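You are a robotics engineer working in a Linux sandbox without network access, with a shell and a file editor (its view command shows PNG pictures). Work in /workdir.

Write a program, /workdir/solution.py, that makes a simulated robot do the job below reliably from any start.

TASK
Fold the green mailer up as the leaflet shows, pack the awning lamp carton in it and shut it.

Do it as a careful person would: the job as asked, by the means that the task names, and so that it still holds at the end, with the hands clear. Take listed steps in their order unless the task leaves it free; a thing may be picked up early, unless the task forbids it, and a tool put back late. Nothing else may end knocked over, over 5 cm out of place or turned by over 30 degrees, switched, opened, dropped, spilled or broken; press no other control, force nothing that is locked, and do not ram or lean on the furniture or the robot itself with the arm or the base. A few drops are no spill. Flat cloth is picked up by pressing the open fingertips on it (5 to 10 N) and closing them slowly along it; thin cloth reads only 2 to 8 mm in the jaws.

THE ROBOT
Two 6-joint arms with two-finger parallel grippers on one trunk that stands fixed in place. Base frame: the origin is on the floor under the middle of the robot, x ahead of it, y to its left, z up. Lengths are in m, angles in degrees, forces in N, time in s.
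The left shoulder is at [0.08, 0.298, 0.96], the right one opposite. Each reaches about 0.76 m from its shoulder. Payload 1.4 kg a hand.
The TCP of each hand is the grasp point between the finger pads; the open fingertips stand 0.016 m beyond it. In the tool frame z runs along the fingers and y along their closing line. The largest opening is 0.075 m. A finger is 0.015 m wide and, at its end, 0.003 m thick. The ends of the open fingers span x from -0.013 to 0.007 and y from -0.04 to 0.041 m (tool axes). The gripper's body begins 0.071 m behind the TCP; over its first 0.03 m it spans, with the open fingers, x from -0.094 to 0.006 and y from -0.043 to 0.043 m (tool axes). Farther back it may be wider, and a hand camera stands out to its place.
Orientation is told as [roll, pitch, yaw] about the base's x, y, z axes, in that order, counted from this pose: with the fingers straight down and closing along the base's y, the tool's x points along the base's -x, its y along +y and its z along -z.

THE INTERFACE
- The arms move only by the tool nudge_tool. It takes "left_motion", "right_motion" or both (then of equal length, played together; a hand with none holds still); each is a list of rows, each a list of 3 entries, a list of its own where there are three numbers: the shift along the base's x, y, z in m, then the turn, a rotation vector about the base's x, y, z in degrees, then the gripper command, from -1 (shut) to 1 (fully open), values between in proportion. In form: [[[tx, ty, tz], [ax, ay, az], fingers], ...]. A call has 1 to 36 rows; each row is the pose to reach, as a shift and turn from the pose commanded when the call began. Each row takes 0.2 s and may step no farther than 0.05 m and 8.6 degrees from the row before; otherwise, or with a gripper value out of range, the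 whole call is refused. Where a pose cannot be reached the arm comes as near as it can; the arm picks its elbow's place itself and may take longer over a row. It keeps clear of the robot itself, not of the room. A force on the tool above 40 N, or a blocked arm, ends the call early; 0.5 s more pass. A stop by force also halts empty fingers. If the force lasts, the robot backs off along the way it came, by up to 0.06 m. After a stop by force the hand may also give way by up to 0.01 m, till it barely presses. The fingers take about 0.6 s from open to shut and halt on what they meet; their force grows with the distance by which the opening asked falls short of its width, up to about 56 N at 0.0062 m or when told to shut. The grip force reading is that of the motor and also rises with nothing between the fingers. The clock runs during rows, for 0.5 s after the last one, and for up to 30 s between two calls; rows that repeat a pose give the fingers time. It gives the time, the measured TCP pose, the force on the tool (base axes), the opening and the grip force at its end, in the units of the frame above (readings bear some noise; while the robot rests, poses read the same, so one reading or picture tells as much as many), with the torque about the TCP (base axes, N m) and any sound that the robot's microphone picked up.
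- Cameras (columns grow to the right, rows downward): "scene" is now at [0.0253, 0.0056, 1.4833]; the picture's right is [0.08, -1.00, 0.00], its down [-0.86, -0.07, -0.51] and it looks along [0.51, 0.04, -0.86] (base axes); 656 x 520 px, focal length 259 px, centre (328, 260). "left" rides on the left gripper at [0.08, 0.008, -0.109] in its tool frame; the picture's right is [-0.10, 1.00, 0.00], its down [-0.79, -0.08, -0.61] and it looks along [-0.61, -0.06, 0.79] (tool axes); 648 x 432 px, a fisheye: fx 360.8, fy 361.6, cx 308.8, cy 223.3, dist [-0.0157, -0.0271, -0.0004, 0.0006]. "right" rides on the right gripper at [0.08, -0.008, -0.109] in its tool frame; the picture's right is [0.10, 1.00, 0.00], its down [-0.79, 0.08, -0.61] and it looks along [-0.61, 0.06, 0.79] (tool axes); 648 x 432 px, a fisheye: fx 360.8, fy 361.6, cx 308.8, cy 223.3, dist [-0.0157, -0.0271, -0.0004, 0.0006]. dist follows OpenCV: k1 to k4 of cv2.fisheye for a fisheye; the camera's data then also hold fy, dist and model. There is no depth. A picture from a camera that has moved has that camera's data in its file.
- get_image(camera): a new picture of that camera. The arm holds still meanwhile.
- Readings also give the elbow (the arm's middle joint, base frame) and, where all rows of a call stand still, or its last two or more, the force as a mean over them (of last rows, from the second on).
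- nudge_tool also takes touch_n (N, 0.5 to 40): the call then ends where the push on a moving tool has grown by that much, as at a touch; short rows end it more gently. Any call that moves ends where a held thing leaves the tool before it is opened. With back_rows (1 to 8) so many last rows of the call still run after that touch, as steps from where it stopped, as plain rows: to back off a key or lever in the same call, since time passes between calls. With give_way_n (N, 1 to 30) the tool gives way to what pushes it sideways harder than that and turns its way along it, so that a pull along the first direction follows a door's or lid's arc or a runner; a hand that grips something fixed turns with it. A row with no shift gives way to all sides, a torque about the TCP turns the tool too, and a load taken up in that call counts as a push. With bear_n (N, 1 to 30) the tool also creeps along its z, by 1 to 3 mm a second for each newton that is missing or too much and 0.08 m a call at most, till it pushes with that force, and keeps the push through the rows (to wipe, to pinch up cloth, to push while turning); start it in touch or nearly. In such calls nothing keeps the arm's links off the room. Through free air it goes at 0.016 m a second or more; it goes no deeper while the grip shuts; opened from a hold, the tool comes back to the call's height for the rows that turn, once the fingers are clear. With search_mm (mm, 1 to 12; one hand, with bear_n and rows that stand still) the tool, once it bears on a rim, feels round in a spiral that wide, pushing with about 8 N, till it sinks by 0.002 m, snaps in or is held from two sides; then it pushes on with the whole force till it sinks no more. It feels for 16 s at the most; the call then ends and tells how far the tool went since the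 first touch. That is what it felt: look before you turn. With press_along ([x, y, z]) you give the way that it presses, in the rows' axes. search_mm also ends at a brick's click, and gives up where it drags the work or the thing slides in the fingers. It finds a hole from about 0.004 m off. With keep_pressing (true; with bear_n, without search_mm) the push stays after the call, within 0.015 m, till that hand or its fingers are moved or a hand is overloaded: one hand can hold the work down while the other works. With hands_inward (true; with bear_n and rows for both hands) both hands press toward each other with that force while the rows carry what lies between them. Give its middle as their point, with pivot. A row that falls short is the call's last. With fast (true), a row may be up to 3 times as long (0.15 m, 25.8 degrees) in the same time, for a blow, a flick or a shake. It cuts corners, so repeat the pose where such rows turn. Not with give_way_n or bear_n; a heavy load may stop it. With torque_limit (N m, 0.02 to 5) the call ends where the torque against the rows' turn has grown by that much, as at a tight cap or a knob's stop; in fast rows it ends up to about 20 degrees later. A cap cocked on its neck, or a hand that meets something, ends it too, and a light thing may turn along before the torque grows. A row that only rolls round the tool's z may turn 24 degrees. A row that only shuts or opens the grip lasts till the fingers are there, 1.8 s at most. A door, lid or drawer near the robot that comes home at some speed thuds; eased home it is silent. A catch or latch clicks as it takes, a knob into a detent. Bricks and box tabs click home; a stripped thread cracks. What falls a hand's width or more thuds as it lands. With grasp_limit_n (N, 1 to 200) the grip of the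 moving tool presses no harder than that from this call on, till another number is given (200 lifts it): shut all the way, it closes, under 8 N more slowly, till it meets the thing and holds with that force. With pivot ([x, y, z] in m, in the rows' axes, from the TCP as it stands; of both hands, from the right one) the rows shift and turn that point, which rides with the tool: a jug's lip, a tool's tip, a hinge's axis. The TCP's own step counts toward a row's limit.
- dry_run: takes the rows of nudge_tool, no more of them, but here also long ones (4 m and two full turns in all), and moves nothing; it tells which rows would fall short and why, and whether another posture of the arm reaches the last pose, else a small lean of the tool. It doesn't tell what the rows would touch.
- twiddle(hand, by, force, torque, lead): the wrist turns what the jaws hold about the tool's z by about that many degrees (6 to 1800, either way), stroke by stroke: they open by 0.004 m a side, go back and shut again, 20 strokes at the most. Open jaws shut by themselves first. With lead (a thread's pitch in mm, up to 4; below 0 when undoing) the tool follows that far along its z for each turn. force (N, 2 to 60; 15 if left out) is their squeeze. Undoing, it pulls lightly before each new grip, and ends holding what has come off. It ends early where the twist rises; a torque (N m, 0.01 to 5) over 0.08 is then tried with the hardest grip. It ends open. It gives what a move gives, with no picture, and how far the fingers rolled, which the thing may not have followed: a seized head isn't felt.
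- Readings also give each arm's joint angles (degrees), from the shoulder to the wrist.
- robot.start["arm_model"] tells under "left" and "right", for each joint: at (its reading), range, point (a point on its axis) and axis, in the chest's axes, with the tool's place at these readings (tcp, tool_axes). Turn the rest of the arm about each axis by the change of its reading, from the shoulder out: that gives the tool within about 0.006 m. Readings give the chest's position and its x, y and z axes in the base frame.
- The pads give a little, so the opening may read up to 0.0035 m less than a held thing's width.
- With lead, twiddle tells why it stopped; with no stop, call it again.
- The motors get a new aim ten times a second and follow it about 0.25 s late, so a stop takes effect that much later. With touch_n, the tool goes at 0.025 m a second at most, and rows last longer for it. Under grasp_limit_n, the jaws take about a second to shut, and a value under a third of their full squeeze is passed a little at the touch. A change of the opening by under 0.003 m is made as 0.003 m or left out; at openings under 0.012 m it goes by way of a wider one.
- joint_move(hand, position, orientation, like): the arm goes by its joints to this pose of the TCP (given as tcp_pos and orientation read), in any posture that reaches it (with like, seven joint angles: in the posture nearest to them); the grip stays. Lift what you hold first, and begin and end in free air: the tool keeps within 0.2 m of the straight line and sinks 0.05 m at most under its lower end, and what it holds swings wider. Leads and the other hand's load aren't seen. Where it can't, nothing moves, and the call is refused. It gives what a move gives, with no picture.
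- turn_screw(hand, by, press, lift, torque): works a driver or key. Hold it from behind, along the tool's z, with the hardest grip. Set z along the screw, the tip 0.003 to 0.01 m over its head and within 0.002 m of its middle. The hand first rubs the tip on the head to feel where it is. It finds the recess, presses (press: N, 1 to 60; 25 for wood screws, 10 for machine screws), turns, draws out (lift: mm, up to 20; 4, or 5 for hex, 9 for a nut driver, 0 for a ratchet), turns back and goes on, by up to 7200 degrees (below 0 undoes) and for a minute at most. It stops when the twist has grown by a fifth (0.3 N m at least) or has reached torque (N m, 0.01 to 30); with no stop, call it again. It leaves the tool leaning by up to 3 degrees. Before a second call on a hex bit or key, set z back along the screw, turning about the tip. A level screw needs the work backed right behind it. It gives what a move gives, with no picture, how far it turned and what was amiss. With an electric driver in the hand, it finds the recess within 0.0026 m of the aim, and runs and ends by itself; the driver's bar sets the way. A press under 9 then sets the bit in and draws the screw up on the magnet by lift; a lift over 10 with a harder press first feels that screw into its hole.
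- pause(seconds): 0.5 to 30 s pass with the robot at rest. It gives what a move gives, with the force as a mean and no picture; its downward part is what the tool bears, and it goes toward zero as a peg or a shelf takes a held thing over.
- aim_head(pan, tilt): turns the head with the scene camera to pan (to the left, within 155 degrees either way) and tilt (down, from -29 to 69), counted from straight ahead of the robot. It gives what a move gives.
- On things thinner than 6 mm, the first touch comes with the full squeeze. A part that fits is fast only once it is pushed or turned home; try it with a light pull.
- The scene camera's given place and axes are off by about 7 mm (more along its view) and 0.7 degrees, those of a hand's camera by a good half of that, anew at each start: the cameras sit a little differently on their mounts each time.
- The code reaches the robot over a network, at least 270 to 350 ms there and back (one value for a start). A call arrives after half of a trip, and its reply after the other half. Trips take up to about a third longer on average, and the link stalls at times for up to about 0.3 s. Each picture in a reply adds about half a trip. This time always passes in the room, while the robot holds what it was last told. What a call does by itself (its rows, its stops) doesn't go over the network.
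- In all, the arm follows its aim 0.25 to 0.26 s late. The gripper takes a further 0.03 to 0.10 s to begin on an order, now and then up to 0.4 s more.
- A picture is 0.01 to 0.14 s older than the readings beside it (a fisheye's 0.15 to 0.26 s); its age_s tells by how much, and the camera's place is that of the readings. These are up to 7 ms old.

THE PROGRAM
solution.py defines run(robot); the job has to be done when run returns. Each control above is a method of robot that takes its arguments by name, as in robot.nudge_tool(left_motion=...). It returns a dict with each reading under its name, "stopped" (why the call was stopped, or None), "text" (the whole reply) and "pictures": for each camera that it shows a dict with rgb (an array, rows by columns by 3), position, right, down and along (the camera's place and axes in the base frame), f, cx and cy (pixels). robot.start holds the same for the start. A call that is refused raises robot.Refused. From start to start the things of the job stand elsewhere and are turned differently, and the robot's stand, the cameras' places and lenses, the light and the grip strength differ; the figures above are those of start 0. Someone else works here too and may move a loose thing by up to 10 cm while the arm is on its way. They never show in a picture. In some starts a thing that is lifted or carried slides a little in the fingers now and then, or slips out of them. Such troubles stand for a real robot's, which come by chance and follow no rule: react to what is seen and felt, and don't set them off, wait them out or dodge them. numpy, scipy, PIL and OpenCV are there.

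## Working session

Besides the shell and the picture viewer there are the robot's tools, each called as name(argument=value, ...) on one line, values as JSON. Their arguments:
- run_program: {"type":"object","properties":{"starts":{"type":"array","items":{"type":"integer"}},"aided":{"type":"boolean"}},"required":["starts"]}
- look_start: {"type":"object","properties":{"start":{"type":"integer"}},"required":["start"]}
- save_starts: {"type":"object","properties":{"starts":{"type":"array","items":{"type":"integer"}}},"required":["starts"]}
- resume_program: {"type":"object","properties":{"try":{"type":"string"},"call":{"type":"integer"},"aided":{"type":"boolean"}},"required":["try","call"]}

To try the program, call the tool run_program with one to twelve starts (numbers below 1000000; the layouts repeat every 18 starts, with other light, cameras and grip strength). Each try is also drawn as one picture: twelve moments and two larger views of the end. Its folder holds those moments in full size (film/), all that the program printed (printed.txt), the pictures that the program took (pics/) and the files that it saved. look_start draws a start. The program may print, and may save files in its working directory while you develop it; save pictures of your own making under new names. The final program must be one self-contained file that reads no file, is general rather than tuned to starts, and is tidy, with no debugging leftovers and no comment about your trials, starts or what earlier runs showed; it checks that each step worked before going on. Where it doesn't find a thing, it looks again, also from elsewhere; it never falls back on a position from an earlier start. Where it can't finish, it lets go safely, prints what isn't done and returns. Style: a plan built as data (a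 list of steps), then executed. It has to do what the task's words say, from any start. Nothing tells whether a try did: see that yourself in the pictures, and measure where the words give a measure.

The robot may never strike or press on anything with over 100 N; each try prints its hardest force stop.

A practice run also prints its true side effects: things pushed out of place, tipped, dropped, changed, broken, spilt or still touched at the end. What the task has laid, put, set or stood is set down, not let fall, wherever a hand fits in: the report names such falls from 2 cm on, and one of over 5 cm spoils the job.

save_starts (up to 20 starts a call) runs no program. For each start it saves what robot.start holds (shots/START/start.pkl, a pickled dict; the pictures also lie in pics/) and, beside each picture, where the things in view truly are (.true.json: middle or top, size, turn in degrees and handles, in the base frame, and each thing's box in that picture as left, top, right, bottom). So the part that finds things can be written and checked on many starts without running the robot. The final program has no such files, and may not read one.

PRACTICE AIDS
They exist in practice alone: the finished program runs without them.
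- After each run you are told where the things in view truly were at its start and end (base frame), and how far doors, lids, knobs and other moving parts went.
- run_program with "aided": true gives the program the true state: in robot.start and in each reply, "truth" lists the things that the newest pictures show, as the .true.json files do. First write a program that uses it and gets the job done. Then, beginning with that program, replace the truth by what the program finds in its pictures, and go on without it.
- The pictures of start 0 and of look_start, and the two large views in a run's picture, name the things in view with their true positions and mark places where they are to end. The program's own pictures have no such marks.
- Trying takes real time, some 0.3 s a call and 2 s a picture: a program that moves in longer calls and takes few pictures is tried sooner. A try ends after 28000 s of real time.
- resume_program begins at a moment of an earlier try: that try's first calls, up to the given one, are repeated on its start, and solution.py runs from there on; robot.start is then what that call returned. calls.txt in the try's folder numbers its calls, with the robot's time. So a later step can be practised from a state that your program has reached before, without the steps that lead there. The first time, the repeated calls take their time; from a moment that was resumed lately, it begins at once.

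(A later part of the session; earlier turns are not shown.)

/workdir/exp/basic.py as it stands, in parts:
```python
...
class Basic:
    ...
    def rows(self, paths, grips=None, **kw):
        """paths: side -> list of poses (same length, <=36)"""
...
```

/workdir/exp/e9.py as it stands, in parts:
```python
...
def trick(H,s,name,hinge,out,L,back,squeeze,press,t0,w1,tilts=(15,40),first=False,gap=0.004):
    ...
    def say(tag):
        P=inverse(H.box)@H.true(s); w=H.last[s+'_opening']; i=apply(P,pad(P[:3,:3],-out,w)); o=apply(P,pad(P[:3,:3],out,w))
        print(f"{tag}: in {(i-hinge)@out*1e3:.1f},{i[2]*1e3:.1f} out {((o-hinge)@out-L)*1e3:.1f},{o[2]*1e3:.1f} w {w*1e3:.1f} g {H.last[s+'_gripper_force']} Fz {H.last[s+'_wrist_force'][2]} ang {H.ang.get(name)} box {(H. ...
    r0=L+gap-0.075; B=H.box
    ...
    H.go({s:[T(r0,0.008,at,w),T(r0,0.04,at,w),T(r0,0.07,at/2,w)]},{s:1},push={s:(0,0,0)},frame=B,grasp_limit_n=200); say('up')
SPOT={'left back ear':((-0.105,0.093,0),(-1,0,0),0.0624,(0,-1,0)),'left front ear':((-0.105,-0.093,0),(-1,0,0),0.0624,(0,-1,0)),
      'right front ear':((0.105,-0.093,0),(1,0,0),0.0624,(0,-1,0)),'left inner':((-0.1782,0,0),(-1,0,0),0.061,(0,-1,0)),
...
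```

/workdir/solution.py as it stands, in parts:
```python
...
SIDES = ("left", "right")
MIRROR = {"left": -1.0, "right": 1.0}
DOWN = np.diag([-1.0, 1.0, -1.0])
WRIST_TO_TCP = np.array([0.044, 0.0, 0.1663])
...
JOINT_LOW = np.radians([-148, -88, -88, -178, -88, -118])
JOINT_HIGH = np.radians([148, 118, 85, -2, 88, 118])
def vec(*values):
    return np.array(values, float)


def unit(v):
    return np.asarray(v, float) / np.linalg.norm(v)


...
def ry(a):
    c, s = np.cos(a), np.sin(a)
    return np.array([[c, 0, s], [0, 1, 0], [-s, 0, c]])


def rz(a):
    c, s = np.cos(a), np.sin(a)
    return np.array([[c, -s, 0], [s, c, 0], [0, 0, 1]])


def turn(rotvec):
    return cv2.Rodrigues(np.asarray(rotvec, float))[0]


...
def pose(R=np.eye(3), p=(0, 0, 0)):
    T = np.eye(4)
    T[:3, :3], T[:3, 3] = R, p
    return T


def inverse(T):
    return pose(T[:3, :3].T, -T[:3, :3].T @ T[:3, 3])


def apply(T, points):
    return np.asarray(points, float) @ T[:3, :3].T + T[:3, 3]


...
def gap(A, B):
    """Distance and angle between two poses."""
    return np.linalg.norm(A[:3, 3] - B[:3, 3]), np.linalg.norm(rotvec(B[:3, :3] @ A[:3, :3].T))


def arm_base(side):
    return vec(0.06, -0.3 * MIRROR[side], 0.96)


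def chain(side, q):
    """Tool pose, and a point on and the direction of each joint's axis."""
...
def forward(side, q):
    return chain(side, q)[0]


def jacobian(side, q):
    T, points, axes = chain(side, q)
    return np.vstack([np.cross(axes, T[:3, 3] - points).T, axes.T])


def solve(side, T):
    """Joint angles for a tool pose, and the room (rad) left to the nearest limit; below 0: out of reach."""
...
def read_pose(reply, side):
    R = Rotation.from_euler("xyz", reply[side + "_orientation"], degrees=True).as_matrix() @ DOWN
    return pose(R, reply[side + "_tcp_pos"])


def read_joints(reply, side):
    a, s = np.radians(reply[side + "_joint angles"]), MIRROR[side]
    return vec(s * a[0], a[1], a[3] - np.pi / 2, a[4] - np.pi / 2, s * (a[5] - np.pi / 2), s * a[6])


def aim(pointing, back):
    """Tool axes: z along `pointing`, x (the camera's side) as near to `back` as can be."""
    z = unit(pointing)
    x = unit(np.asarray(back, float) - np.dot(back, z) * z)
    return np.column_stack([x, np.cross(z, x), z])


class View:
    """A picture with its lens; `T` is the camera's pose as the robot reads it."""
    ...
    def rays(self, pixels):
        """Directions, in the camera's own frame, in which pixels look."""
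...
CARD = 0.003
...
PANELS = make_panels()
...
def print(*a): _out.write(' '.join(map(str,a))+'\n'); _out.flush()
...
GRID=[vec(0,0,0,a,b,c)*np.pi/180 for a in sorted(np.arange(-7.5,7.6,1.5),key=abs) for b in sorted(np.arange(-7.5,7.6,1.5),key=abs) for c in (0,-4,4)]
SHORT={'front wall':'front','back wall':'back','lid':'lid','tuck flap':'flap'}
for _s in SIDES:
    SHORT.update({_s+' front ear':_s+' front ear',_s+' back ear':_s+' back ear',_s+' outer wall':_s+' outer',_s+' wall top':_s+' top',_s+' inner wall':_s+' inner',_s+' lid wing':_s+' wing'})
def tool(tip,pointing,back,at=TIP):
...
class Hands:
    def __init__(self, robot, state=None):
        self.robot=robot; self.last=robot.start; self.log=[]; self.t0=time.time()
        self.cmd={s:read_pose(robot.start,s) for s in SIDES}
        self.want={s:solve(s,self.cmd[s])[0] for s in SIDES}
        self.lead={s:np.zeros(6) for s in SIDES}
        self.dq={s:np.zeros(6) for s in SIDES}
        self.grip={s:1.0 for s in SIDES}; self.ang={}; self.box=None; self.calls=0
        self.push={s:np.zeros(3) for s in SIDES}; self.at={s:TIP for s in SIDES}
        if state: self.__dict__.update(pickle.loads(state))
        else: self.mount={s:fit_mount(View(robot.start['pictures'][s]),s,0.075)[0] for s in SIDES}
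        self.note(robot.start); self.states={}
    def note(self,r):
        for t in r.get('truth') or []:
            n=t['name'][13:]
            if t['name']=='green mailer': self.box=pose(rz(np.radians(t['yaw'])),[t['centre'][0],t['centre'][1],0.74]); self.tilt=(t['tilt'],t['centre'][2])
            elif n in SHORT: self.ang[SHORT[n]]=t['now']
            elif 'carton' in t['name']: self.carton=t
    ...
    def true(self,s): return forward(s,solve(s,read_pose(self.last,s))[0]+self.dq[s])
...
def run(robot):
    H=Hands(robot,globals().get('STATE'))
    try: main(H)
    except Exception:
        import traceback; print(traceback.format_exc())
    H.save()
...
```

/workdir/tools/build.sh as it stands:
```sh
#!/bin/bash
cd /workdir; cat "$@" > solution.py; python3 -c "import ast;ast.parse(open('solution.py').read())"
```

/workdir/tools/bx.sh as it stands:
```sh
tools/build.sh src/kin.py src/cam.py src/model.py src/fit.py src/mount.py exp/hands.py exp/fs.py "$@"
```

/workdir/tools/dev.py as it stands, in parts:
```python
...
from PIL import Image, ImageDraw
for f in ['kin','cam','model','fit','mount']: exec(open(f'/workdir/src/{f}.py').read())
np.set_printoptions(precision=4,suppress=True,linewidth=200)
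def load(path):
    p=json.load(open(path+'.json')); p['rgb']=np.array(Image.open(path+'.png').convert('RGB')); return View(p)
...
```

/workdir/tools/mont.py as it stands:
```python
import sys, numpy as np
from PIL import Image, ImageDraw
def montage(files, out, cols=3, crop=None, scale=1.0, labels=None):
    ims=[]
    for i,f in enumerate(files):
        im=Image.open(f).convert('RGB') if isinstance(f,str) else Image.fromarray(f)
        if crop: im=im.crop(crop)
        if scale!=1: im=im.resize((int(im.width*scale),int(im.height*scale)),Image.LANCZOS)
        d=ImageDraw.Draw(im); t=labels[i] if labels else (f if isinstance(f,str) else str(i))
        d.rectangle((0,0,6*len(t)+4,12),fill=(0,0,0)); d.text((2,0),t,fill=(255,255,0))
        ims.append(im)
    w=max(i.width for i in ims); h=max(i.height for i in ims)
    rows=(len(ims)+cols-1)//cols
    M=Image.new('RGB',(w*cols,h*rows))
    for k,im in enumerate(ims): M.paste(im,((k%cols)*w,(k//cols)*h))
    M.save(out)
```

View /workdir/out/m.png

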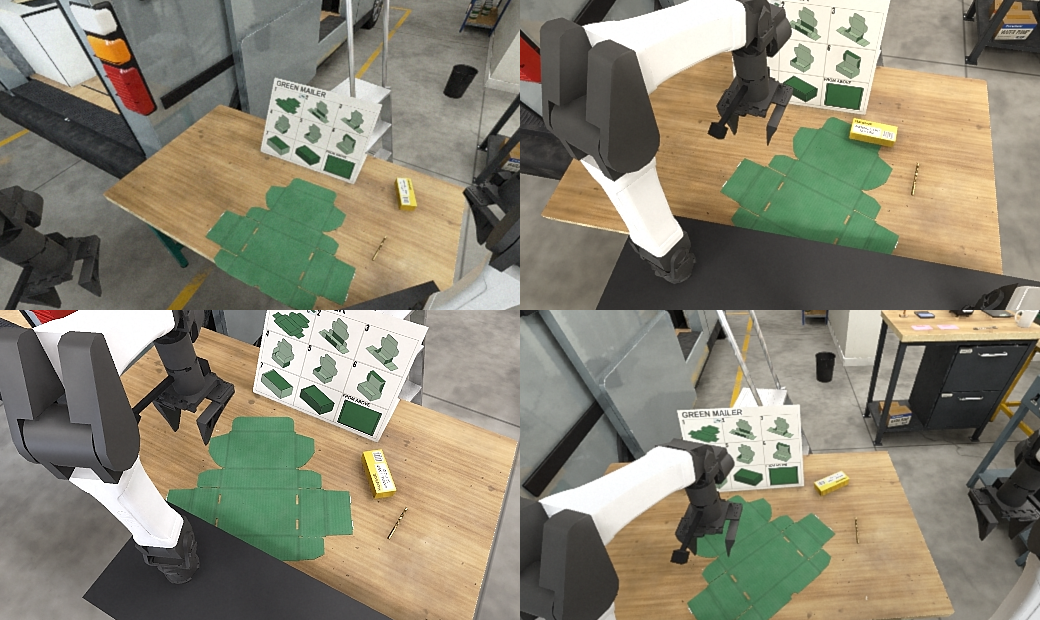

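```bash
mkdir -p /workdir/sim; cd /workdir; cat > src/body.py <<'E'


# An arm as balls: (frame, centre, radius). Frames: finger (y from the pad's face), tool, wrist link, forearm.
BALLS = [("finger", (0, 0.001, 0.012), 0.007), ("finger", (-0.002, 0.003, -0.009), 0.011),
         ("finger", (-0.034, 0.012, -0.036), 0.012), ("finger", (-0.087, 0.017, -0.062), 0.012),
         ("finger", (0, 0.016, -0.053), 0.012), ("tool", (-0.003, 0.036, -0.075), 0.012),
         ("tool", (-0.003, -0.036, -0.075), 0.012), ("tool", (-0.085, 0.036, -0.08), 0.012),
         ("tool", (-0.085, -0.036, -0.08), 0.012), ("tool", (-0.044, 0, -0.112), 0.033),
         ("tool", (-0.044, 0, -0.168), 0.036), ("tool", (-0.09, 0, -0.102), 0.016), ("tool", (0.012, 0, -0.116), 0.013),
         ("tool", (0.05, 0, -0.116), 0.013), ("tool", (0.089, 0, -0.12), 0.021), ("wrist", (0.074, 0, 0), 0.036),
         ("wrist", (0.071, 0, 0.025), 0.034), ("wrist", (0.005, 0, 0.072), 0.053), ("forearm", (-0.06, 0, -0.023), 0.035),
         ("forearm", (-0.13, 0, -0.035), 0.038), ("forearm", (-0.2, 0, -0.05), 0.04)]
PLATFORM = vec(-0.3, -0.436, 0.784), vec(0.158, 0.436, 0.865)
BALL_FRAME = np.array([{"wrist": 1, "forearm": 2}.get(f, 0) for f, _, _ in BALLS] + [0] * 5)
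BALL_CENTRE = np.array([c for _, c, _ in BALLS] + [vec(*c) * (1, -1, 1) for _, c, _ in BALLS[:5]])
BALL_RADIUS = np.array([r for _, _, r in BALLS + BALLS[:5]])
BALL_SPREAD = np.outer([0.5] * 5 + [0] * (len(BALLS) - 5) + [-0.5] * 5, vec(0, 1, 0))


def balls(side, q, opening):
    T, points, _ = chain(side, q)
    frames = np.array([T, pose(rz(q[0]) @ ry(q[1:4].sum()), points[4]), pose(rz(q[0]) @ ry(q[1:3].sum()), points[3])])
    F = frames[BALL_FRAME]
    return np.einsum("nij,nj->ni", F[:, :3, :3], BALL_CENTRE + opening * BALL_SPREAD) + F[:, :3, 3]


def body_clearance(side, centres):
    """Room between an arm's balls and the robot's platform and that arm's own foot."""
    outside = np.maximum(PLATFORM[0] - centres, centres - PLATFORM[1])
    platform = np.linalg.norm(np.maximum(outside, 0), axis=1) + np.minimum(outside.max(1), 0)
    foot = np.linalg.norm(centres[:, :2] - arm_base(side)[:2], axis=1) - 0.08 + 9 * (centres[:, 2] > 1.03)
    return (np.minimum(platform, foot) - BALL_RADIUS).min()


def arm_clearance(a, b):
    return (np.linalg.norm(a[:, None] - b, axis=2) - BALL_RADIUS[:, None] - BALL_RADIUS).min()
E
cat > sim/world.py <<'E'
"""Stand-in for the robot and the mailer, for developing motions."""
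import pickle,json,os,copy,mujoco
from scipy.spatial import ConvexHull
for f in ['kin','cam','model','body']: exec(open(f'/workdir/src/{f}.py').read())
KP=vec(75,75,75,13,13,10); BAND=np.radians([0.4,0.88,0.95,1.05,0.95,1.0])
LONG={'front':'front wall','back':'back wall','lid':'lid','flap':'tuck flap'}
for s in SIDES: LONG.update({s+' front ear':s+' front ear',s+' back ear':s+' back ear',s+' outer':s+' outer wall',s+' top':s+' wall top',s+' inner':s+' inner wall',s+' wing':s+' lid wing'})
LENGTH={'front':.21,'back':.21,'lid':.193,'flap':.185,'ear':.058,'outer':.133,'top':.127,'inner':.127,'wing':.12}
def S(a): return ' '.join(f'{x:.6g}' for x in np.ravel(a))
def slab(rows): return np.array([(x,y,z) for z,x0,x1,y0,y1 in rows for x in (x0,x1) for y in (y0,y1)])
def boxv(c,h): return np.array(c)+np.array([(a,b,d) for a in(-1,1) for b in(-1,1) for d in(-1,1)])*h
def cyl(a,b,r,n=10):
    a,b=vec(*a),vec(*b); R=aim(b-a,(0.3,0.9,0.2)); ring=np.array([R@vec(np.cos(t),np.sin(t),0)*r for t in np.arange(n)*2*np.pi/n]); return np.vstack([a+ring,b+ring])
FINGER=[slab([(0.016,-.0076,.006,0,.0025),(-.0111,-.026,.006,0,.0073)]),slab([(-.0111,-.026,.006,.0002,.0073),(-.033,-.045,.006,.0008,.016)]),slab([(-.033,-.045,.006,.0008,.016),(-.055,-.075,.006,.001,.025),(-.07,-.094,.006,.001,.027)])]
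def layout(i):
    T={}
    for c in ['scene','left','right']:
        for t in json.load(open(f'/workdir/shots/{i%18}/pics/000_{c}.true.json'))['things']: T[t['name']]=t
    return T
class World:
    class Refused(Exception): pass
    def __init__(self,start,aided=True,seed=None,place=None,angles={},**par):
        rng=self.rng=np.random.default_rng(start if seed is None else seed); self.aided=aided
        P=self.P=dict(k=rng.uniform(.8,1.4),mu_f=rng.uniform(.7,1.0),mu_c=rng.uniform(.45,.6),mu_t=.5,neg=-130,limit=130,sett=rng.uniform(.58,.66),offs=1.0,imp=10,noslip=0,click=12,mass=0.48); P.update(par)
        self.start0=pickle.load(open(f'/workdir/shots/{start%18}/start.pkl','rb')); L=layout(start)
        m=L['green mailer']; x,y,yaw=place or (*m['centre'][:2],m['yaw']); self.meshes=[]; self.look={}
        def geom(name,V,colour,attr): self.meshes.append(f'<mesh name="{name}" vertex="{S(V)}"/>'); self.look[name]=(V,colour); return f'<geom name="{name}" type="mesh" mesh="{name}" {attr}/>'
        def panel(n):
            parent,pt,ax,outline=PANELS[n]; o=np.array(outline); V=np.array([(*p,z) for p in o for z in (0,CARD)])
            area=abs(np.sum(o[:,0]*np.roll(o[:,1],-1)-o[:,1]*np.roll(o[:,0],-1)))/2
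            j=f'<joint name="{n}" pos="{S((*pt,CARD/2))}" axis="{S((*ax,0))}" range="{P["neg"]} {P["limit"]}" armature="2e-5" solreflimit="0.005 1" solimpfriction="0.99 0.99 0.001"/>' if parent else '<freejoint name="floor"/>'
            at='' if parent else f'pos="{x} {y} 0.7401" euler="0 0 {yaw}"'
            return f'<body name="{n}" {at}>'+j+geom(n,V,(62,128,78),f'mass="{area*P["mass"]}" friction="{P["mu_c"]}" contype="1" conaffinity="1"')+''.join(panel(c) for c in PANELS if PANELS[c][0]==n)+'</body>'
        def arm(s):
            bit=2 if s=='left' else 4; A=f'contype="{bit}" conaffinity="{7-bit}" mass="0.001" priority="1" friction="0.5"'; dark=(38,38,40); k=[0]
            def g(V,a=A,c=dark): k[0]+=1; return geom(f'{s}{k[0]}',V,c,a)
            def J(i,pos,ax,mass): return f'<body name="{s}L{i}" pos="{S(pos)}" gravcomp="1"><inertial pos="0 0 0" mass="{mass}" diaginertia="1e-3 1e-3 1e-3"/><joint name="{s}J{i}" axis="{ax}" armature="{0.05 if i<3 else 0.01}" damping="{KP[i]*0.09}" frictionloss="{KP[i]*BAND[i]}" solimpfriction="0.999 0.999 0.001" solreffriction="0.005 1"/>'
            F=''.join(f'<body name="{s}F{i}" gravcomp="1"><inertial pos="0 0 0" mass="0.05" diaginertia="2e-5 2e-5 2e-5"/><joint name="{s}F{i}" type="slide" axis="0 {sg} 0" range="-0.002 0.0375" armature="0.3" damping="30"/>'+''.join(g(V*(1,sg,1),A.replace('"0.5"',f'"{P["mu_f"]} 0.003" condim="4"')) for V in FINGER)+'</body>' for i,sg in enumerate((1,-1)))
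            hand=g(boxv((-.044,0,-.08),(.05,.043,.01)))+g(cyl((-.044,0,-.09),(-.044,0,-.195),.03))+g(boxv((-.083,0,-.101),(.014,.012,.011)))+g(boxv((.035,0,-.119),(.05,.006,.005)))+g(boxv((.092,-.008*MIRROR[s],-.121),(.011,.011,.011)))
            return (J(0,arm_base(s),'0 0 1',1)+J(1,(.02,0,0),'0 1 0',1)+g(cyl((0,0,0),(0,0,.264),.04),'contype="0" conaffinity="0"',(230,225,220))+J(2,(0,0,.264),'0 1 0',.8)+g(cyl((0,0,0),(.22,0,.05),.035),A,(230,225,220))
                +J(3,(.245,0,.06),'0 1 0',.5)+g(cyl((0,-.035,0),(0,.035,0),.03))+g(cyl((.04,0,-.074),(.092,0,-.074),.029))+J(4,(0,0,-.074),'-1 0 0',.3)+J(5,(0,0,0),'0 0 -1',.3)
                +f'<body name="{s}T" pos="{S(DOWN@WRIST_TO_TCP)}" quat="0 0 1 0" gravcomp="1"><inertial pos="-0.04 0 -0.1" mass="0.3" diaginertia="5e-4 5e-4 5e-4"/>'+hand+F+'</body>'*7)
        def loose(n,t,half,mass,col): return f'<body name="{n}" pos="{t["centre"][0]} {t["centre"][1]} {0.7435+half[2]}" euler="0 0 {t["yaw"]}"><freejoint name="{n}"/>'+geom(n,boxv((0,0,0),half),col,f'mass="{mass}" friction="0.5"')+'</body>'
        things=loose('carton',L['awning lamp carton'],(.065,.026,.016),.08,(225,200,60))
        if 'drill bit' in L: things+=loose('bit',L['drill bit'],(.052,.003,.003),.02,(90,70,40))
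        self.look['table']=(boxv((.5,.05,.72),(.42,.7,.02)),(205,168,120)); self.look['platform']=(boxv((-.05,0,.825),(.195,.42,.027)),(50,50,52))
        bodies=panel('floor')+arm('left')+arm('right')
        xml=f'''<mujoco><option timestep="0.002" cone="elliptic" impratio="{P['imp']}" integrator="implicitfast" noslip_iterations="{P['noslip']}"><flag multiccd="enable"/></option>
<default><geom solref="0.005 1" solimp="0.95 0.99 0.001"/></default><asset>{''.join(self.meshes)}</asset><worldbody><geom name="table" type="plane" size="2 2 0.1" pos="0 0 0.74" friction="{P['mu_t']}"/>{bodies}{things}</worldbody>
<contact>{''.join(f'<exclude body1="{s} outer" body2="{s} inner"/>' for s in SIDES)}</contact>
<equality>{''.join(f'<joint joint1="{s}F0" joint2="{s}F1" solref="0.005 1" solimp="0.99 0.999 0.001"/>' for s in SIDES)}</equality>
<actuator>{''.join(f'<position joint="{s}J{i}" kp="{KP[i]}"/>' for s in SIDES for i in range(6))}{''.join(f'<position joint="{s}F{i}" kp="18000" forcelimited="true" forcerange="-56 56"/>' for s in SIDES for i in range(2))}</actuator></mujoco>'''
        m=self.m=mujoco.MjModel.from_xml_string(xml); d=self.d=mujoco.MjData(m)
        self.names=[n for n in PANELS if n!='floor']; self.jid=np.array([m.joint(n).id for n in self.names]); self.qa=m.jnt_qposadr[self.jid]; da=m.jnt_dofadr[self.jid]
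        self.K=np.array([LENGTH[n.split()[-1]] for n in self.names])*P['k']; m.jnt_stiffness[self.jid]=self.K; m.dof_damping[da]=self.K*0.03; m.dof_frictionloss[da]=self.K*np.radians(P.get('band',2.5))
        self.set=np.zeros(len(self.names)); self.latched={s:False for s in SIDES}
        for n,a in angles.items(): i=self.names.index(n); d.qpos[self.qa[i]]=self.set[i]=np.radians(a)
        self.aq={s:m.joint(s+'J0').qposadr[0] for s in SIDES}; self.cmd={}; self.aim={}; self.goal={}; self.grip={}; self.limit={}; self.gpos={}; self.dq={}; self.wob={}; self.mount={}; self.camerr={}
        for k,s in enumerate(SIDES):
            self.dq[s]=np.radians(rng.normal(0,1,6)*[1,.7,.9,1.8,2.5,3])*P['offs']; self.wob[s]=rng.normal(0,1,(6,6))*np.radians(.25)*P['offs']
            self.cmd[s]=read_pose(self.start0,s); q=self.q0=solve(s,self.cmd[s])[0]; self.aim[s]=q.copy(); self.goal[s]=q.copy(); d.qpos[self.aq[s]:self.aq[s]+6]=q+self.off(s,q); d.qpos[self.aq[s]+6:self.aq[s]+8]=.0375
            self.grip[s]=self.gpos[s]=.075; self.limit[s]=56
            self.mount[s]=inverse(self.cmd[s])@View(self.start0['pictures'][s]).T; self.camerr[s]=pose(turn(rng.normal(0,.004,3)*P['offs']),rng.normal(0,.002,3)*P['offs'])
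        self.camerr['scene']=pose(turn(rng.normal(0,.007,3)*P['offs']),rng.normal(0,.004,3)*P['offs']); self.head=list(self.start0['head pan, tilt']); self.sceneT=View(self.start0['pictures']['scene']).T
        self.events=[]; self.film=[]; self.rays={}; self.calls=0; self.hard=0; self.touched=set(); self.sound=[]; self.ontick=None; self.peak=np.zeros(len(self.names))
        self.planes={}
        for n,(V,c) in self.look.items(): e=np.unique(ConvexHull(V).equations.round(6),axis=0); self.planes[n]=(e,V.mean(0),np.linalg.norm(V-V.mean(0),axis=1).max(),vec(*c))
        self.wait(0.3); self.d.time=0; self.origin={n:self.body(n) for n in ('carton','bit') if n in self.look}
        self.start=self.reply(None); self.start['pictures']={c:self.picture(c) for c in ('scene','left','right')}
    def off(self,s,q): return self.dq[s]+self.wob[s]@np.sin(q)
    def body(self,n): b=self.d.body(n); return pose(b.xmat.reshape(3,3),b.xpos)
    def q(self,s): t=self.d.qpos[self.aq[s]:self.aq[s]+6]; return t-self.off(s,t-self.dq[s])
    def opening(self,s): return float(self.d.qpos[self.aq[s]+6:self.aq[s]+8].sum())
    def angles(self): return dict(zip(self.names,np.degrees(self.d.qpos[self.qa])))
    def tick(self):
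        m,d=self.m,self.d; th=d.qpos[self.qa]; y=np.radians(15); c=self.P['sett']; self.peak=np.maximum(self.peak,th)
        self.set=np.where(th>y,np.maximum(self.set,c*(th-y)),np.where(th<-y,np.minimum(self.set,c*(th+y)),self.set))
        back=np.radians(18); self.set=np.where(self.set>0,np.minimum(self.set,np.maximum(th+back,0)),np.maximum(self.set,np.minimum(th-back,0)))
        m.qpos_spring[self.qa]=self.set
        for k,s in enumerate(SIDES):
            ii=[self.names.index(f'{s} {n}') for n in ('outer','top','inner')]; a=np.degrees(th[ii])
            if not self.latched[s] and abs(a[0]-90)<self.P['click'] and abs(a.sum()-270)<self.P['click']*.7: self.latched[s]=True; m.jnt_stiffness[self.jid[ii]]=8; self.sound.append('click'); self.note(s+' click')
            if self.latched[s]: m.qpos_spring[self.qa[ii]]=np.pi/2
            self.aim[s]+=(self.goal[s]-self.aim[s])*0.13; d.ctrl[6*k:6*k+6]=self.aim[s]+self.off(s,self.aim[s])
            lim=self.limit[s]; w=self.opening(s); want=self.grip[s]-(0.0062 if self.grip[s]<1e-4 else 0); rate=0.02*(0.125 if lim>=56 or want>self.gpos[s] else 0.075 if lim>=8 else 0.025)
            self.gpos[s]=max(self.gpos[s]+np.clip(want-self.gpos[s],-rate,rate),w-0.0065); d.ctrl[12+2*k:14+2*k]=self.gpos[s]/2; m.actuator_forcerange[12+2*k:14+2*k]=(-min(lim,56),56)
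        mujoco.mj_step(m,d,10)
        if self.ontick: self.ontick(self)
    def wait(self,t):
        for _ in range(int(round(t/0.02))): self.tick()
    def note(self,t): self.events.append(f'{self.d.time:.0f}s call {self.calls}: {t}')
    def wrench(self,s): q=self.q(s); J=jacobian(s,q); return -np.linalg.solve(J@J.T+1e-5*np.eye(6),J@(KP*(self.aim[s]-q)))
    def contacts(self):
        out={}; f=np.zeros(6)
        for i,c in enumerate(self.d.contact):
            a,b=sorted((self.m.geom(c.geom1).name,self.m.geom(c.geom2).name)); mujoco.mj_contactForce(self.m,self.d,i,f)
            if f[0]>0.02: out[a,b]=out.get((a,b),0)+f[0]
        return out
    def reply(self,stopped,text=''):
        r=dict(stopped=stopped,text=text+' '.join(self.sound),time_s=round(self.d.time,1)); self.sound=[]; r['head pan, tilt']=list(self.head)
        for k,s in enumerate(SIDES):
            q=self.q(s); T=forward(s,q); W=self.wrench(s); g=MIRROR[s]; a=np.degrees(q)
            r.update({s+'_tcp_pos':T[:3,3].round(4).tolist(),s+'_orientation':Rotation.from_matrix(T[:3,:3]@DOWN).as_euler('xyz',degrees=True).round(1).tolist(),s+'_wrist_force':W[:3].round(1).tolist(),s+'_moment':W[3:].round(2).tolist(),
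                s+'_opening':round(max(0,self.opening(s)),4),s+'_gripper_force':round(max(0,-self.d.actuator_force[12+2*k]),1),s+'_joint angles':np.round([g*a[0],a[1],0,a[2]+90,a[3]+90,g*a[4]+90,g*a[5]],1).tolist()})
        if self.aided:
            def thing(n,T,h): return dict(name=n,centre=apply(T,(0,0,h)).tolist(),yaw=np.degrees(np.arctan2(T[1,0],T[0,0])),tilt=round(np.degrees(np.arccos(min(1,T[2,2])))))
            r['truth']=[thing('green mailer',self.body('floor'),CARD/2),thing('awning lamp carton',self.body('carton'),0)]+[dict(name='green mailer '+LONG[n],now=round(a,1)) for n,a in self.angles().items()]
        r['pictures']={}; return r
    def shortfall(self,P,G):
        Q={}
        for s in SIDES:
            Q[s],room=solve(s,P[s])
            if room<-0.003: return Q,f'{s}: out of reach {np.degrees(Q[s]).round()}'
        B={s:balls(s,Q[s],G[s]) for s in SIDES}
        for s in SIDES:
            if body_clearance(s,B[s])<0: return Q,f"{s}: the arm would meet the robot's body"
        return Q,('the arm would meet the other arm' if arm_clearance(B['left'],B['right'])<-0.005 else None)
    def nudge_tool(self,left_motion=None,right_motion=None,grasp_limit_n=None):
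        M={s:r for s,r in zip(SIDES,(left_motion,right_motion)) if r}; n=len(next(iter(M.values()))); self.calls+=1
        assert 1<=n<=36 and all(len(r)==n for r in M.values())
        C=dict(self.cmd); rows={s:[pose(turn(np.radians(a))@C[s][:3,:3],C[s][:3,3]+t) for t,a,g in r] for s,r in M.items()}
        for s in M:
            for A,B in zip([C[s]]+rows[s],rows[s]):
                dd,a=gap(A,B)
                if dd>0.0501 or a>np.radians(8.61): raise self.Refused('row too long')
            if any(abs(g)>1 for _,_,g in M[s]): raise self.Refused('gripper value')
            if grasp_limit_n: self.limit[s]=grasp_limit_n
        self.wait(0.18); stopped=None; text=''
        for i in range(n):
            P={s:rows[s][i] if s in M else C[s] for s in SIDES}; only=all(gap(P[s],self.cmd[s])[0]<1e-6 and gap(P[s],self.cmd[s])[1]<1e-5 for s in M); changed=False
            for s in M: g=(M[s][i][2]+1)*0.0375; changed|=abs(g-self.grip[s])>1e-4; self.grip[s]=g
            Q,why=self.shortfall(P,{s:self.opening(s) for s in SIDES})
            if why:
                if not text: text=f'out of reach, approached as far as the arm can: row {i+1} ({why}) '; self.note(text)
                Q={s:np.clip(Q[s],JOINT_LOW,JOINT_HIGH) if 'reach' in why and s in Q else self.goal[s] for s in SIDES}
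            A=dict(self.goal); self.cmd=P; steps=max(10,int(max(np.abs(Q[s]-A[s]).max() for s in M)/0.025))
            for k in range(steps+(80 if only and changed else 0)):
                if k>=steps and all(abs(self.d.qvel[self.m.joint(s+'F0').dofadr[0]])<0.003 for s in M): break
                for s in M: self.goal[s]=A[s]+(Q[s]-A[s])*min(1,(k+1)/steps)
                self.tick()
                if k%5==4:
                    for s in M:
                        F=np.linalg.norm(self.wrench(s)[:3]*(np.abs(self.goal[s]-self.aim[s]).max()<0.03))
                        if F>40 or (np.abs(self.aim[s]-self.q(s)).max()>np.radians(10)): stopped=f'stopped in row {i+1} ({s} hand): force {F:.0f} N or blocked'; self.hard=max(self.hard,F)
                    if stopped: break
            if stopped:
                self.note(stopped)
                for s in SIDES: self.goal[s]=self.q(s); self.cmd[s]=forward(s,self.goal[s])
                break
        self.wait(0.5); r=self.reply(stopped,text+(stopped or '')); self.wait(0.18); return r
    def pause(self,seconds): self.calls+=1; self.wait(seconds+0.35); return self.reply(None)
    def aim_head(self,pan,tilt):
        self.calls+=1; H=lambda p,t: pose(rz(np.radians(p))@ry(np.radians(t)),(0,0,1.51)); self.sceneT=H(pan,tilt)@inverse(H(*self.head))@self.sceneT; self.head=[pan,tilt]; self.wait(1); return self.reply(None)
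    def get_image(self,camera): self.calls+=1; self.wait(0.25); r=self.reply(None); r['pictures']={camera:self.picture(camera)}; self.wait(0.25); return r
    def picture(self,c):
        p=dict(self.start0['pictures'][c]); T=self.sceneT if c=='scene' else forward(c,self.q(c))@self.mount[c]; p.update(position=T[:3,3],right=T[:3,0],down=T[:3,1],along=T[:3,2])
        if c not in self.rays: h,w=p['rgb'].shape[:2]; self.rays[c]=View(p).rays(np.dstack(np.meshgrid(np.arange(w),np.arange(h)))).astype(np.float32)
        if self.P.get('blind'): p['rgb']=p['rgb']*0; return p
        p['rgb']=self.render((T if c=='scene' else self.body(c+'T')@self.mount[c])@self.camerr[c],self.rays[c],hide=(c+'10',c+'11') if c!='scene' else ()); return p
    def render(self,T,rays,hide=()):
        h,w=rays.shape[:2]; D=rays.reshape(-1,3); depth=np.full(len(D),9,np.float32); img=np.full((len(D),3),150,np.float32); sun=unit((-.3,.35,1))
        coarse=rays[4::8,4::8]; cell=(np.minimum(np.arange(h)//8,coarse.shape[0]-1)[:,None]*coarse.shape[1]+np.minimum(np.arange(w)//8,coarse.shape[1]-1)).ravel(); coarse=coarse.reshape(-1,3)
        def cast(d,n,b):
            a=d@n.T; t=b/np.where(np.abs(a)<1e-9,1e-9,a); enter=np.where(a<0,t,-9); k=enter.argmax(1); t0=enter[np.arange(len(k)),k]; return t0,k,(t0<np.where(a>=0,t,9).min(1))&(t0>0.004)
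        for name,(e,c,r,col) in self.planes.items():
            if name in hide: continue
            B=np.eye(4) if name in('table','platform') else self.body(self.m.body(self.m.geom(name).bodyid[0]).name); C=inverse(B)@T
            n=(e[:,:3]@C[:3,:3]).astype(np.float32); b=(-e[:,3]-e[:,:3]@C[:3,3]).astype(np.float32); far=np.linalg.norm(c-C[:3,3])+r
            fat=b+np.float32(far*0.03); idx=np.flatnonzero((cast(coarse,n,fat)[2]|(fat.min()>-0.005))[cell])
            if not len(idx): continue
            t,k,hit=cast(D[idx],n,b); hit&=t<depth[idx]; N=e[:,:3]@B[:3,:3].T
            depth[idx[hit]]=t[hit]; img[idx[hit]]=(col*(0.55+0.45*np.maximum(N@sun,0)+0.1*N[:,0]**2)[:,None])[k[hit]]
        return np.clip(cv2.GaussianBlur(img.reshape(h,w,3),(0,0),0.7),0,255).astype(np.uint8)
    def shot(self,eye=(-.35,-.45,.4),size=(330,250),f=420,at=(0,0.03,0.05)):
        B=self.body('floor'); B=pose(rz(np.arctan2(B[1,0],B[0,0])),(B[0,3],B[1,3],.74)); e=apply(B,eye); R=aim(apply(B,at)-e,(0,0,-1))@rz(-np.pi/2)
        X,Y=np.meshgrid(np.arange(size[0])-size[0]/2,np.arange(size[1])-size[1]/2); rays=np.dstack([X/f,Y/f,np.ones_like(X)]); rays/=np.linalg.norm(rays,axis=2,keepdims=True)
        return self.render(pose(R,e),rays.astype(np.float32),hide=('platform','left12','left13','right12','right13'))
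E
cat > sim/run.py <<'E'
"""usage: run.py prog.py start [k=v ...]"""
import sys,time,os
sys.path[:0]=['/workdir/sim','/workdir/tools']
from world import *
from mont import montage
def trial(prog,start,out=None,extra={},**par):
    W=World(start,**par); out=out or f'/tmp/sim{start}'; os.makedirs(out,exist_ok=True); src=open(prog).read(); os.chdir(out)
    G={'SIM':W,**extra}; exec(compile(src,prog,'exec'),G); G['run'](W); return W,G
if __name__=='__main__':
    par={k:eval(v) for k,v in (a.split('=',1) for a in sys.argv[3:])}; t=time.time()
    W,G=trial(os.path.abspath(sys.argv[1]),int(sys.argv[2]),**par)
    print(open('log.txt').read()); print(W.events,'sim',round(W.d.time),'real',round(time.time()-t))
    if W.film: montage([f for _,f in W.film][-20:],'/workdir/out/film.png',cols=4,labels=[l for l,_ in W.film][-20:])
E
tools/bx.sh exp/e9.py; python3 sim/run.py solution.py 0 | sed 's/ box.*//' | cut -c1-150 | head -60
```

```text
--- left back ear 6 14 2 0.064
TEXT ['']
locate left 143 0.2 [-0.3  0.6  0.4  2.1 -1.6 -3.9] tip moved [  2.2 -11.2  -4.1]
TEXT ['']
locate left 127 0.25 [-0.4  0.4  0.6  2.  -1.6 -3.9] tip moved [ 0.8 -0.2  0.4]
TEXT ['']
TEXT ['']
pressed: in -8.7,2.2 out 3.8,-0.6 w 75.0 g 0 Fz 17.3 ang 0.0
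TEXT ['']
narrowed: in -1.8,2.0 out -0.0,-0.5 w 64.2 g 1.7 Fz 17.3 ang 0.8
TEXT ['']
tilt 15: in -1.4,2.9 out -4.2,19.0 w 61.7 g 6.0 Fz 13.0 ang 18.9
TEXT ['']
tilt 40: in -2.0,4.0 out -19.4,41.2 w 58.4 g 6.0 Fz 14.4 ang 42.8
TEXT ['']
up: in -2.2,67.3 out 5.8,93.3 w 75.0 g 0.0 Fz -3.9 ang 15.7
--- left inner 8 16 2 0.066
TEXT ['']
TEXT ['']
locate left 148 0.27 [-0.8  0.3  0.9  1.8 -1.6 -4. ] tip moved [ 2.1 -0.  -0.6]
TEXT ['']
TEXT ['']
pressed: in -10.2,2.3 out 3.7,-0.4 w 75.0 g 0 Fz 19.7 ang -0.2
TEXT ['']
narrowed: in -6.6,2.1 out -0.4,-0.4 w 67.2 g 11.2 Fz 19.7 ang -0.2
TEXT ['']
tilt 15: in -6.0,3.0 out -3.9,20.0 w 65.3 g 8.0 Fz 14.1 ang 11.0
TEXT ['']
tilt 40: in 0.3,4.8 out -18.3,40.8 w 55.6 g 8.0 Fz 15.5 ang 42.0
TEXT ['']
up: in -3.4,68.4 out 6.0,94.2 w 75.0 g 0.0 Fz -5.1 ang 16.3
--- left front ear 5 14 1 0.064
TEXT ['']
TEXT ['']
locate left 134 0.26 [-1.   0.4  1.   1.7 -1.8 -3.9] tip moved [ 0.7 -1.  -0.7]
TEXT ['']
TEXT ['']
pressed: in -8.9,2.1 out 3.5,0.0 w 74.9 g 0 Fz 18.3 ang 0.3
TEXT ['']
narrowed: in -2.3,2.0 out -0.4,0.5 w 64.3 g 2.9 Fz 18.7 ang 0.7
TEXT ['']
tilt 15: in -1.3,3.3 out -4.3,19.3 w 61.5 g 5.0 Fz 11.5 ang 18.0
TEXT ['']
tilt 40: in -0.8,4.5 out -19.1,41.0 w 57.2 g 5.0 Fz 14.8 ang 41.1
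TEXT ['']
up: in -3.8,68.3 out 4.1,94.1 w 75.0 g 0.0 Fz -2.3 ang 14.8
--- right inner 6 14 3 0.062
TEXT ['']
TEXT ['']
locate left 145 0.29 [-0.   0.2  0.9  2.2 -1.8 -3.6] tip moved [-6.5  4.3  2.2]
TEXT ['']
TEXT ['']
pressed: in -9.8,3.6 out 3.9,-0.3 w 74.8 g 0 Fz 17.7 ang -0.0
TEXT ['']
narrowed: in -1.0,2.1 out 0.1,-0.3 w 62.2 g 1.4 Fz 17.3 ang 1.0
TEXT ['']
tilt 15: in -0.1,2.6 out -4.7,18.0 w 58.5 g 6.0 Fz 12.3 ang 17.4
TEXT ['']
tilt 40: in -1.7,3.2 out -26.1,32.6 w 46.9 g 0 Fz 10.0 ang 17.1
TEXT ['']
```

```bash
cd /workdir && ls -la . src exp sim tools && wc -l src/*.py exp/*.py sim/*.py
```

```text
.:
total 80
drwxr-xr-x 11 agent agent  4096 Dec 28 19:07 .
drwxr-xr-x 22 root  root   4096 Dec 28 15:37 ..
drwxr-xr-x  2 agent agent  4096 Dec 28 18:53 exp
drwxr-xr-x  2 agent agent  4096 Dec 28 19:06 out
drwxr-xr-x  2 agent agent  4096 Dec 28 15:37 pics
drwxr-xr-x 41 agent agent  4096 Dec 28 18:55 runs
drwxr-xr-x 30 agent agent  4096 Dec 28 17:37 shots
drwxr-xr-x  2 agent agent  4096 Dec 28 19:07 sim
-rw-r--r--  1 agent agent 29311 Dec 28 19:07 solution.py
drwxr-xr-x  2 agent agent  4096 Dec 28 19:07 src
drwxr-xr-x  3 agent agent  4096 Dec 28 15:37 start0
drwxr-xr-x  2 agent agent  4096 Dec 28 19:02 tools

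exp:
total 60
drwxr-xr-x  2 agent agent 4096 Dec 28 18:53 .
drwxr-xr-x 11 agent agent 4096 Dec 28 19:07 ..
-rw-r--r--  1 agent agent 1818 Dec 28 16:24 basic.py
-rw-r--r--  1 agent agent 1615 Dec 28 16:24 e1.py
-rw-r--r--  1 agent agent 1702 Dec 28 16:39 e2.py
-rw-r--r--  1 agent agent 2066 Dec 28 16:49 e3.py
-rw-r--r--  1 agent agent 2111 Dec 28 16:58 e4.py
-rw-r--r--  1 agent agent 3585 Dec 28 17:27 e5.py
-rw-r--r--  1 agent agent 2465 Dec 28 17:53 e6.py
-rw-r--r--  1 agent agent 4079 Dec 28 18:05 e7.py
-rw-r--r--  1 agent agent 2646 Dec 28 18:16 e8.py
-rw-r--r--  1 agent agent 2480 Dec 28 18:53 e9.py
-rw-r--r--  1 agent agent  135 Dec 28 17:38 fs.py
-rw-r--r--  1 agent agent 7470 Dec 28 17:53 hands.py

sim:
total 32
drwxr-xr-x  2 agent agent  4096 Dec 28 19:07 .
drwxr-xr-x 11 agent agent  4096 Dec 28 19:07 ..
-rw-r--r--  1 agent agent   807 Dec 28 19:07 run.py
-rw-r--r--  1 agent agent 18132 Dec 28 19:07 world.py

src:
total 40
drwxr-xr-x  2 agent agent 4096 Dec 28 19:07 .
drwxr-xr-x 11 agent agent 4096 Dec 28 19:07 ..
-rw-r--r--  1 agent agent 2308 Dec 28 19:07 body.py
-rw-r--r--  1 agent agent 1777 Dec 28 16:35 cam.py
-rw-r--r--  1 agent agent 6956 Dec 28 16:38 fit.py
-rw-r--r--  1 agent agent 4158 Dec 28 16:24 kin.py
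-rw-r--r--  1 agent agent 3403 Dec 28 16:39 model.py
-rw-r--r--  1 agent agent 2932 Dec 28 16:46 mount.py

tools:
total 60
drwxr-xr-x  2 agent agent 4096 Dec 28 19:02 .
drwxr-xr-x 11 agent agent 4096 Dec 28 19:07 ..
-rwxr-xr-x  1 agent agent  111 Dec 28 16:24 build.sh
-rwxr-xr-x  1 agent agent  102 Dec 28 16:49 bx.sh
-rw-r--r--  1 agent agent 1502 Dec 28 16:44 dev.py
-rw-r--r--  1 agent agent 1337 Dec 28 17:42 fake.py
-rwxr-xr-x  1 agent agent  180 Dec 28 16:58 lg.sh
-rw-r--r--  1 agent agent  804 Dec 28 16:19 mont.py
-rw-r--r--  1 agent agent 3068 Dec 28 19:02 t_clear.py
-rw-r--r--  1 agent agent  897 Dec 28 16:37 t_col.py
-rw-r--r--  1 agent agent 1143 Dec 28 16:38 t_fit.py
-rw-r--r--  1 agent agent  469 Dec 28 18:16 t_lean.py
-rw-r--r--  1 agent agent 1054 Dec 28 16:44 t_mount.py
-rw-r--r--  1 agent agent 1126 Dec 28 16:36 t_outline.py
-rw-r--r--  1 agent agent  748 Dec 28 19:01 t_probe.py
   36 src/body.py
   35 src/cam.py
  128 src/fit.py
  133 src/kin.py
   67 src/model.py
   49 src/mount.py
   33 exp/basic.py
   34 exp/e1.py
   27 exp/e2.py
   31 exp/e3.py
   33 exp/e4.py
   48 exp/e5.py
   39 exp/e6.py
   61 exp/e7.py
   44 exp/e8.py
   31 exp/e9.py
    1 exp/fs.py
  113 exp/hands.py
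   13 sim/run.py
  177 sim/world.py
 1133 total
```

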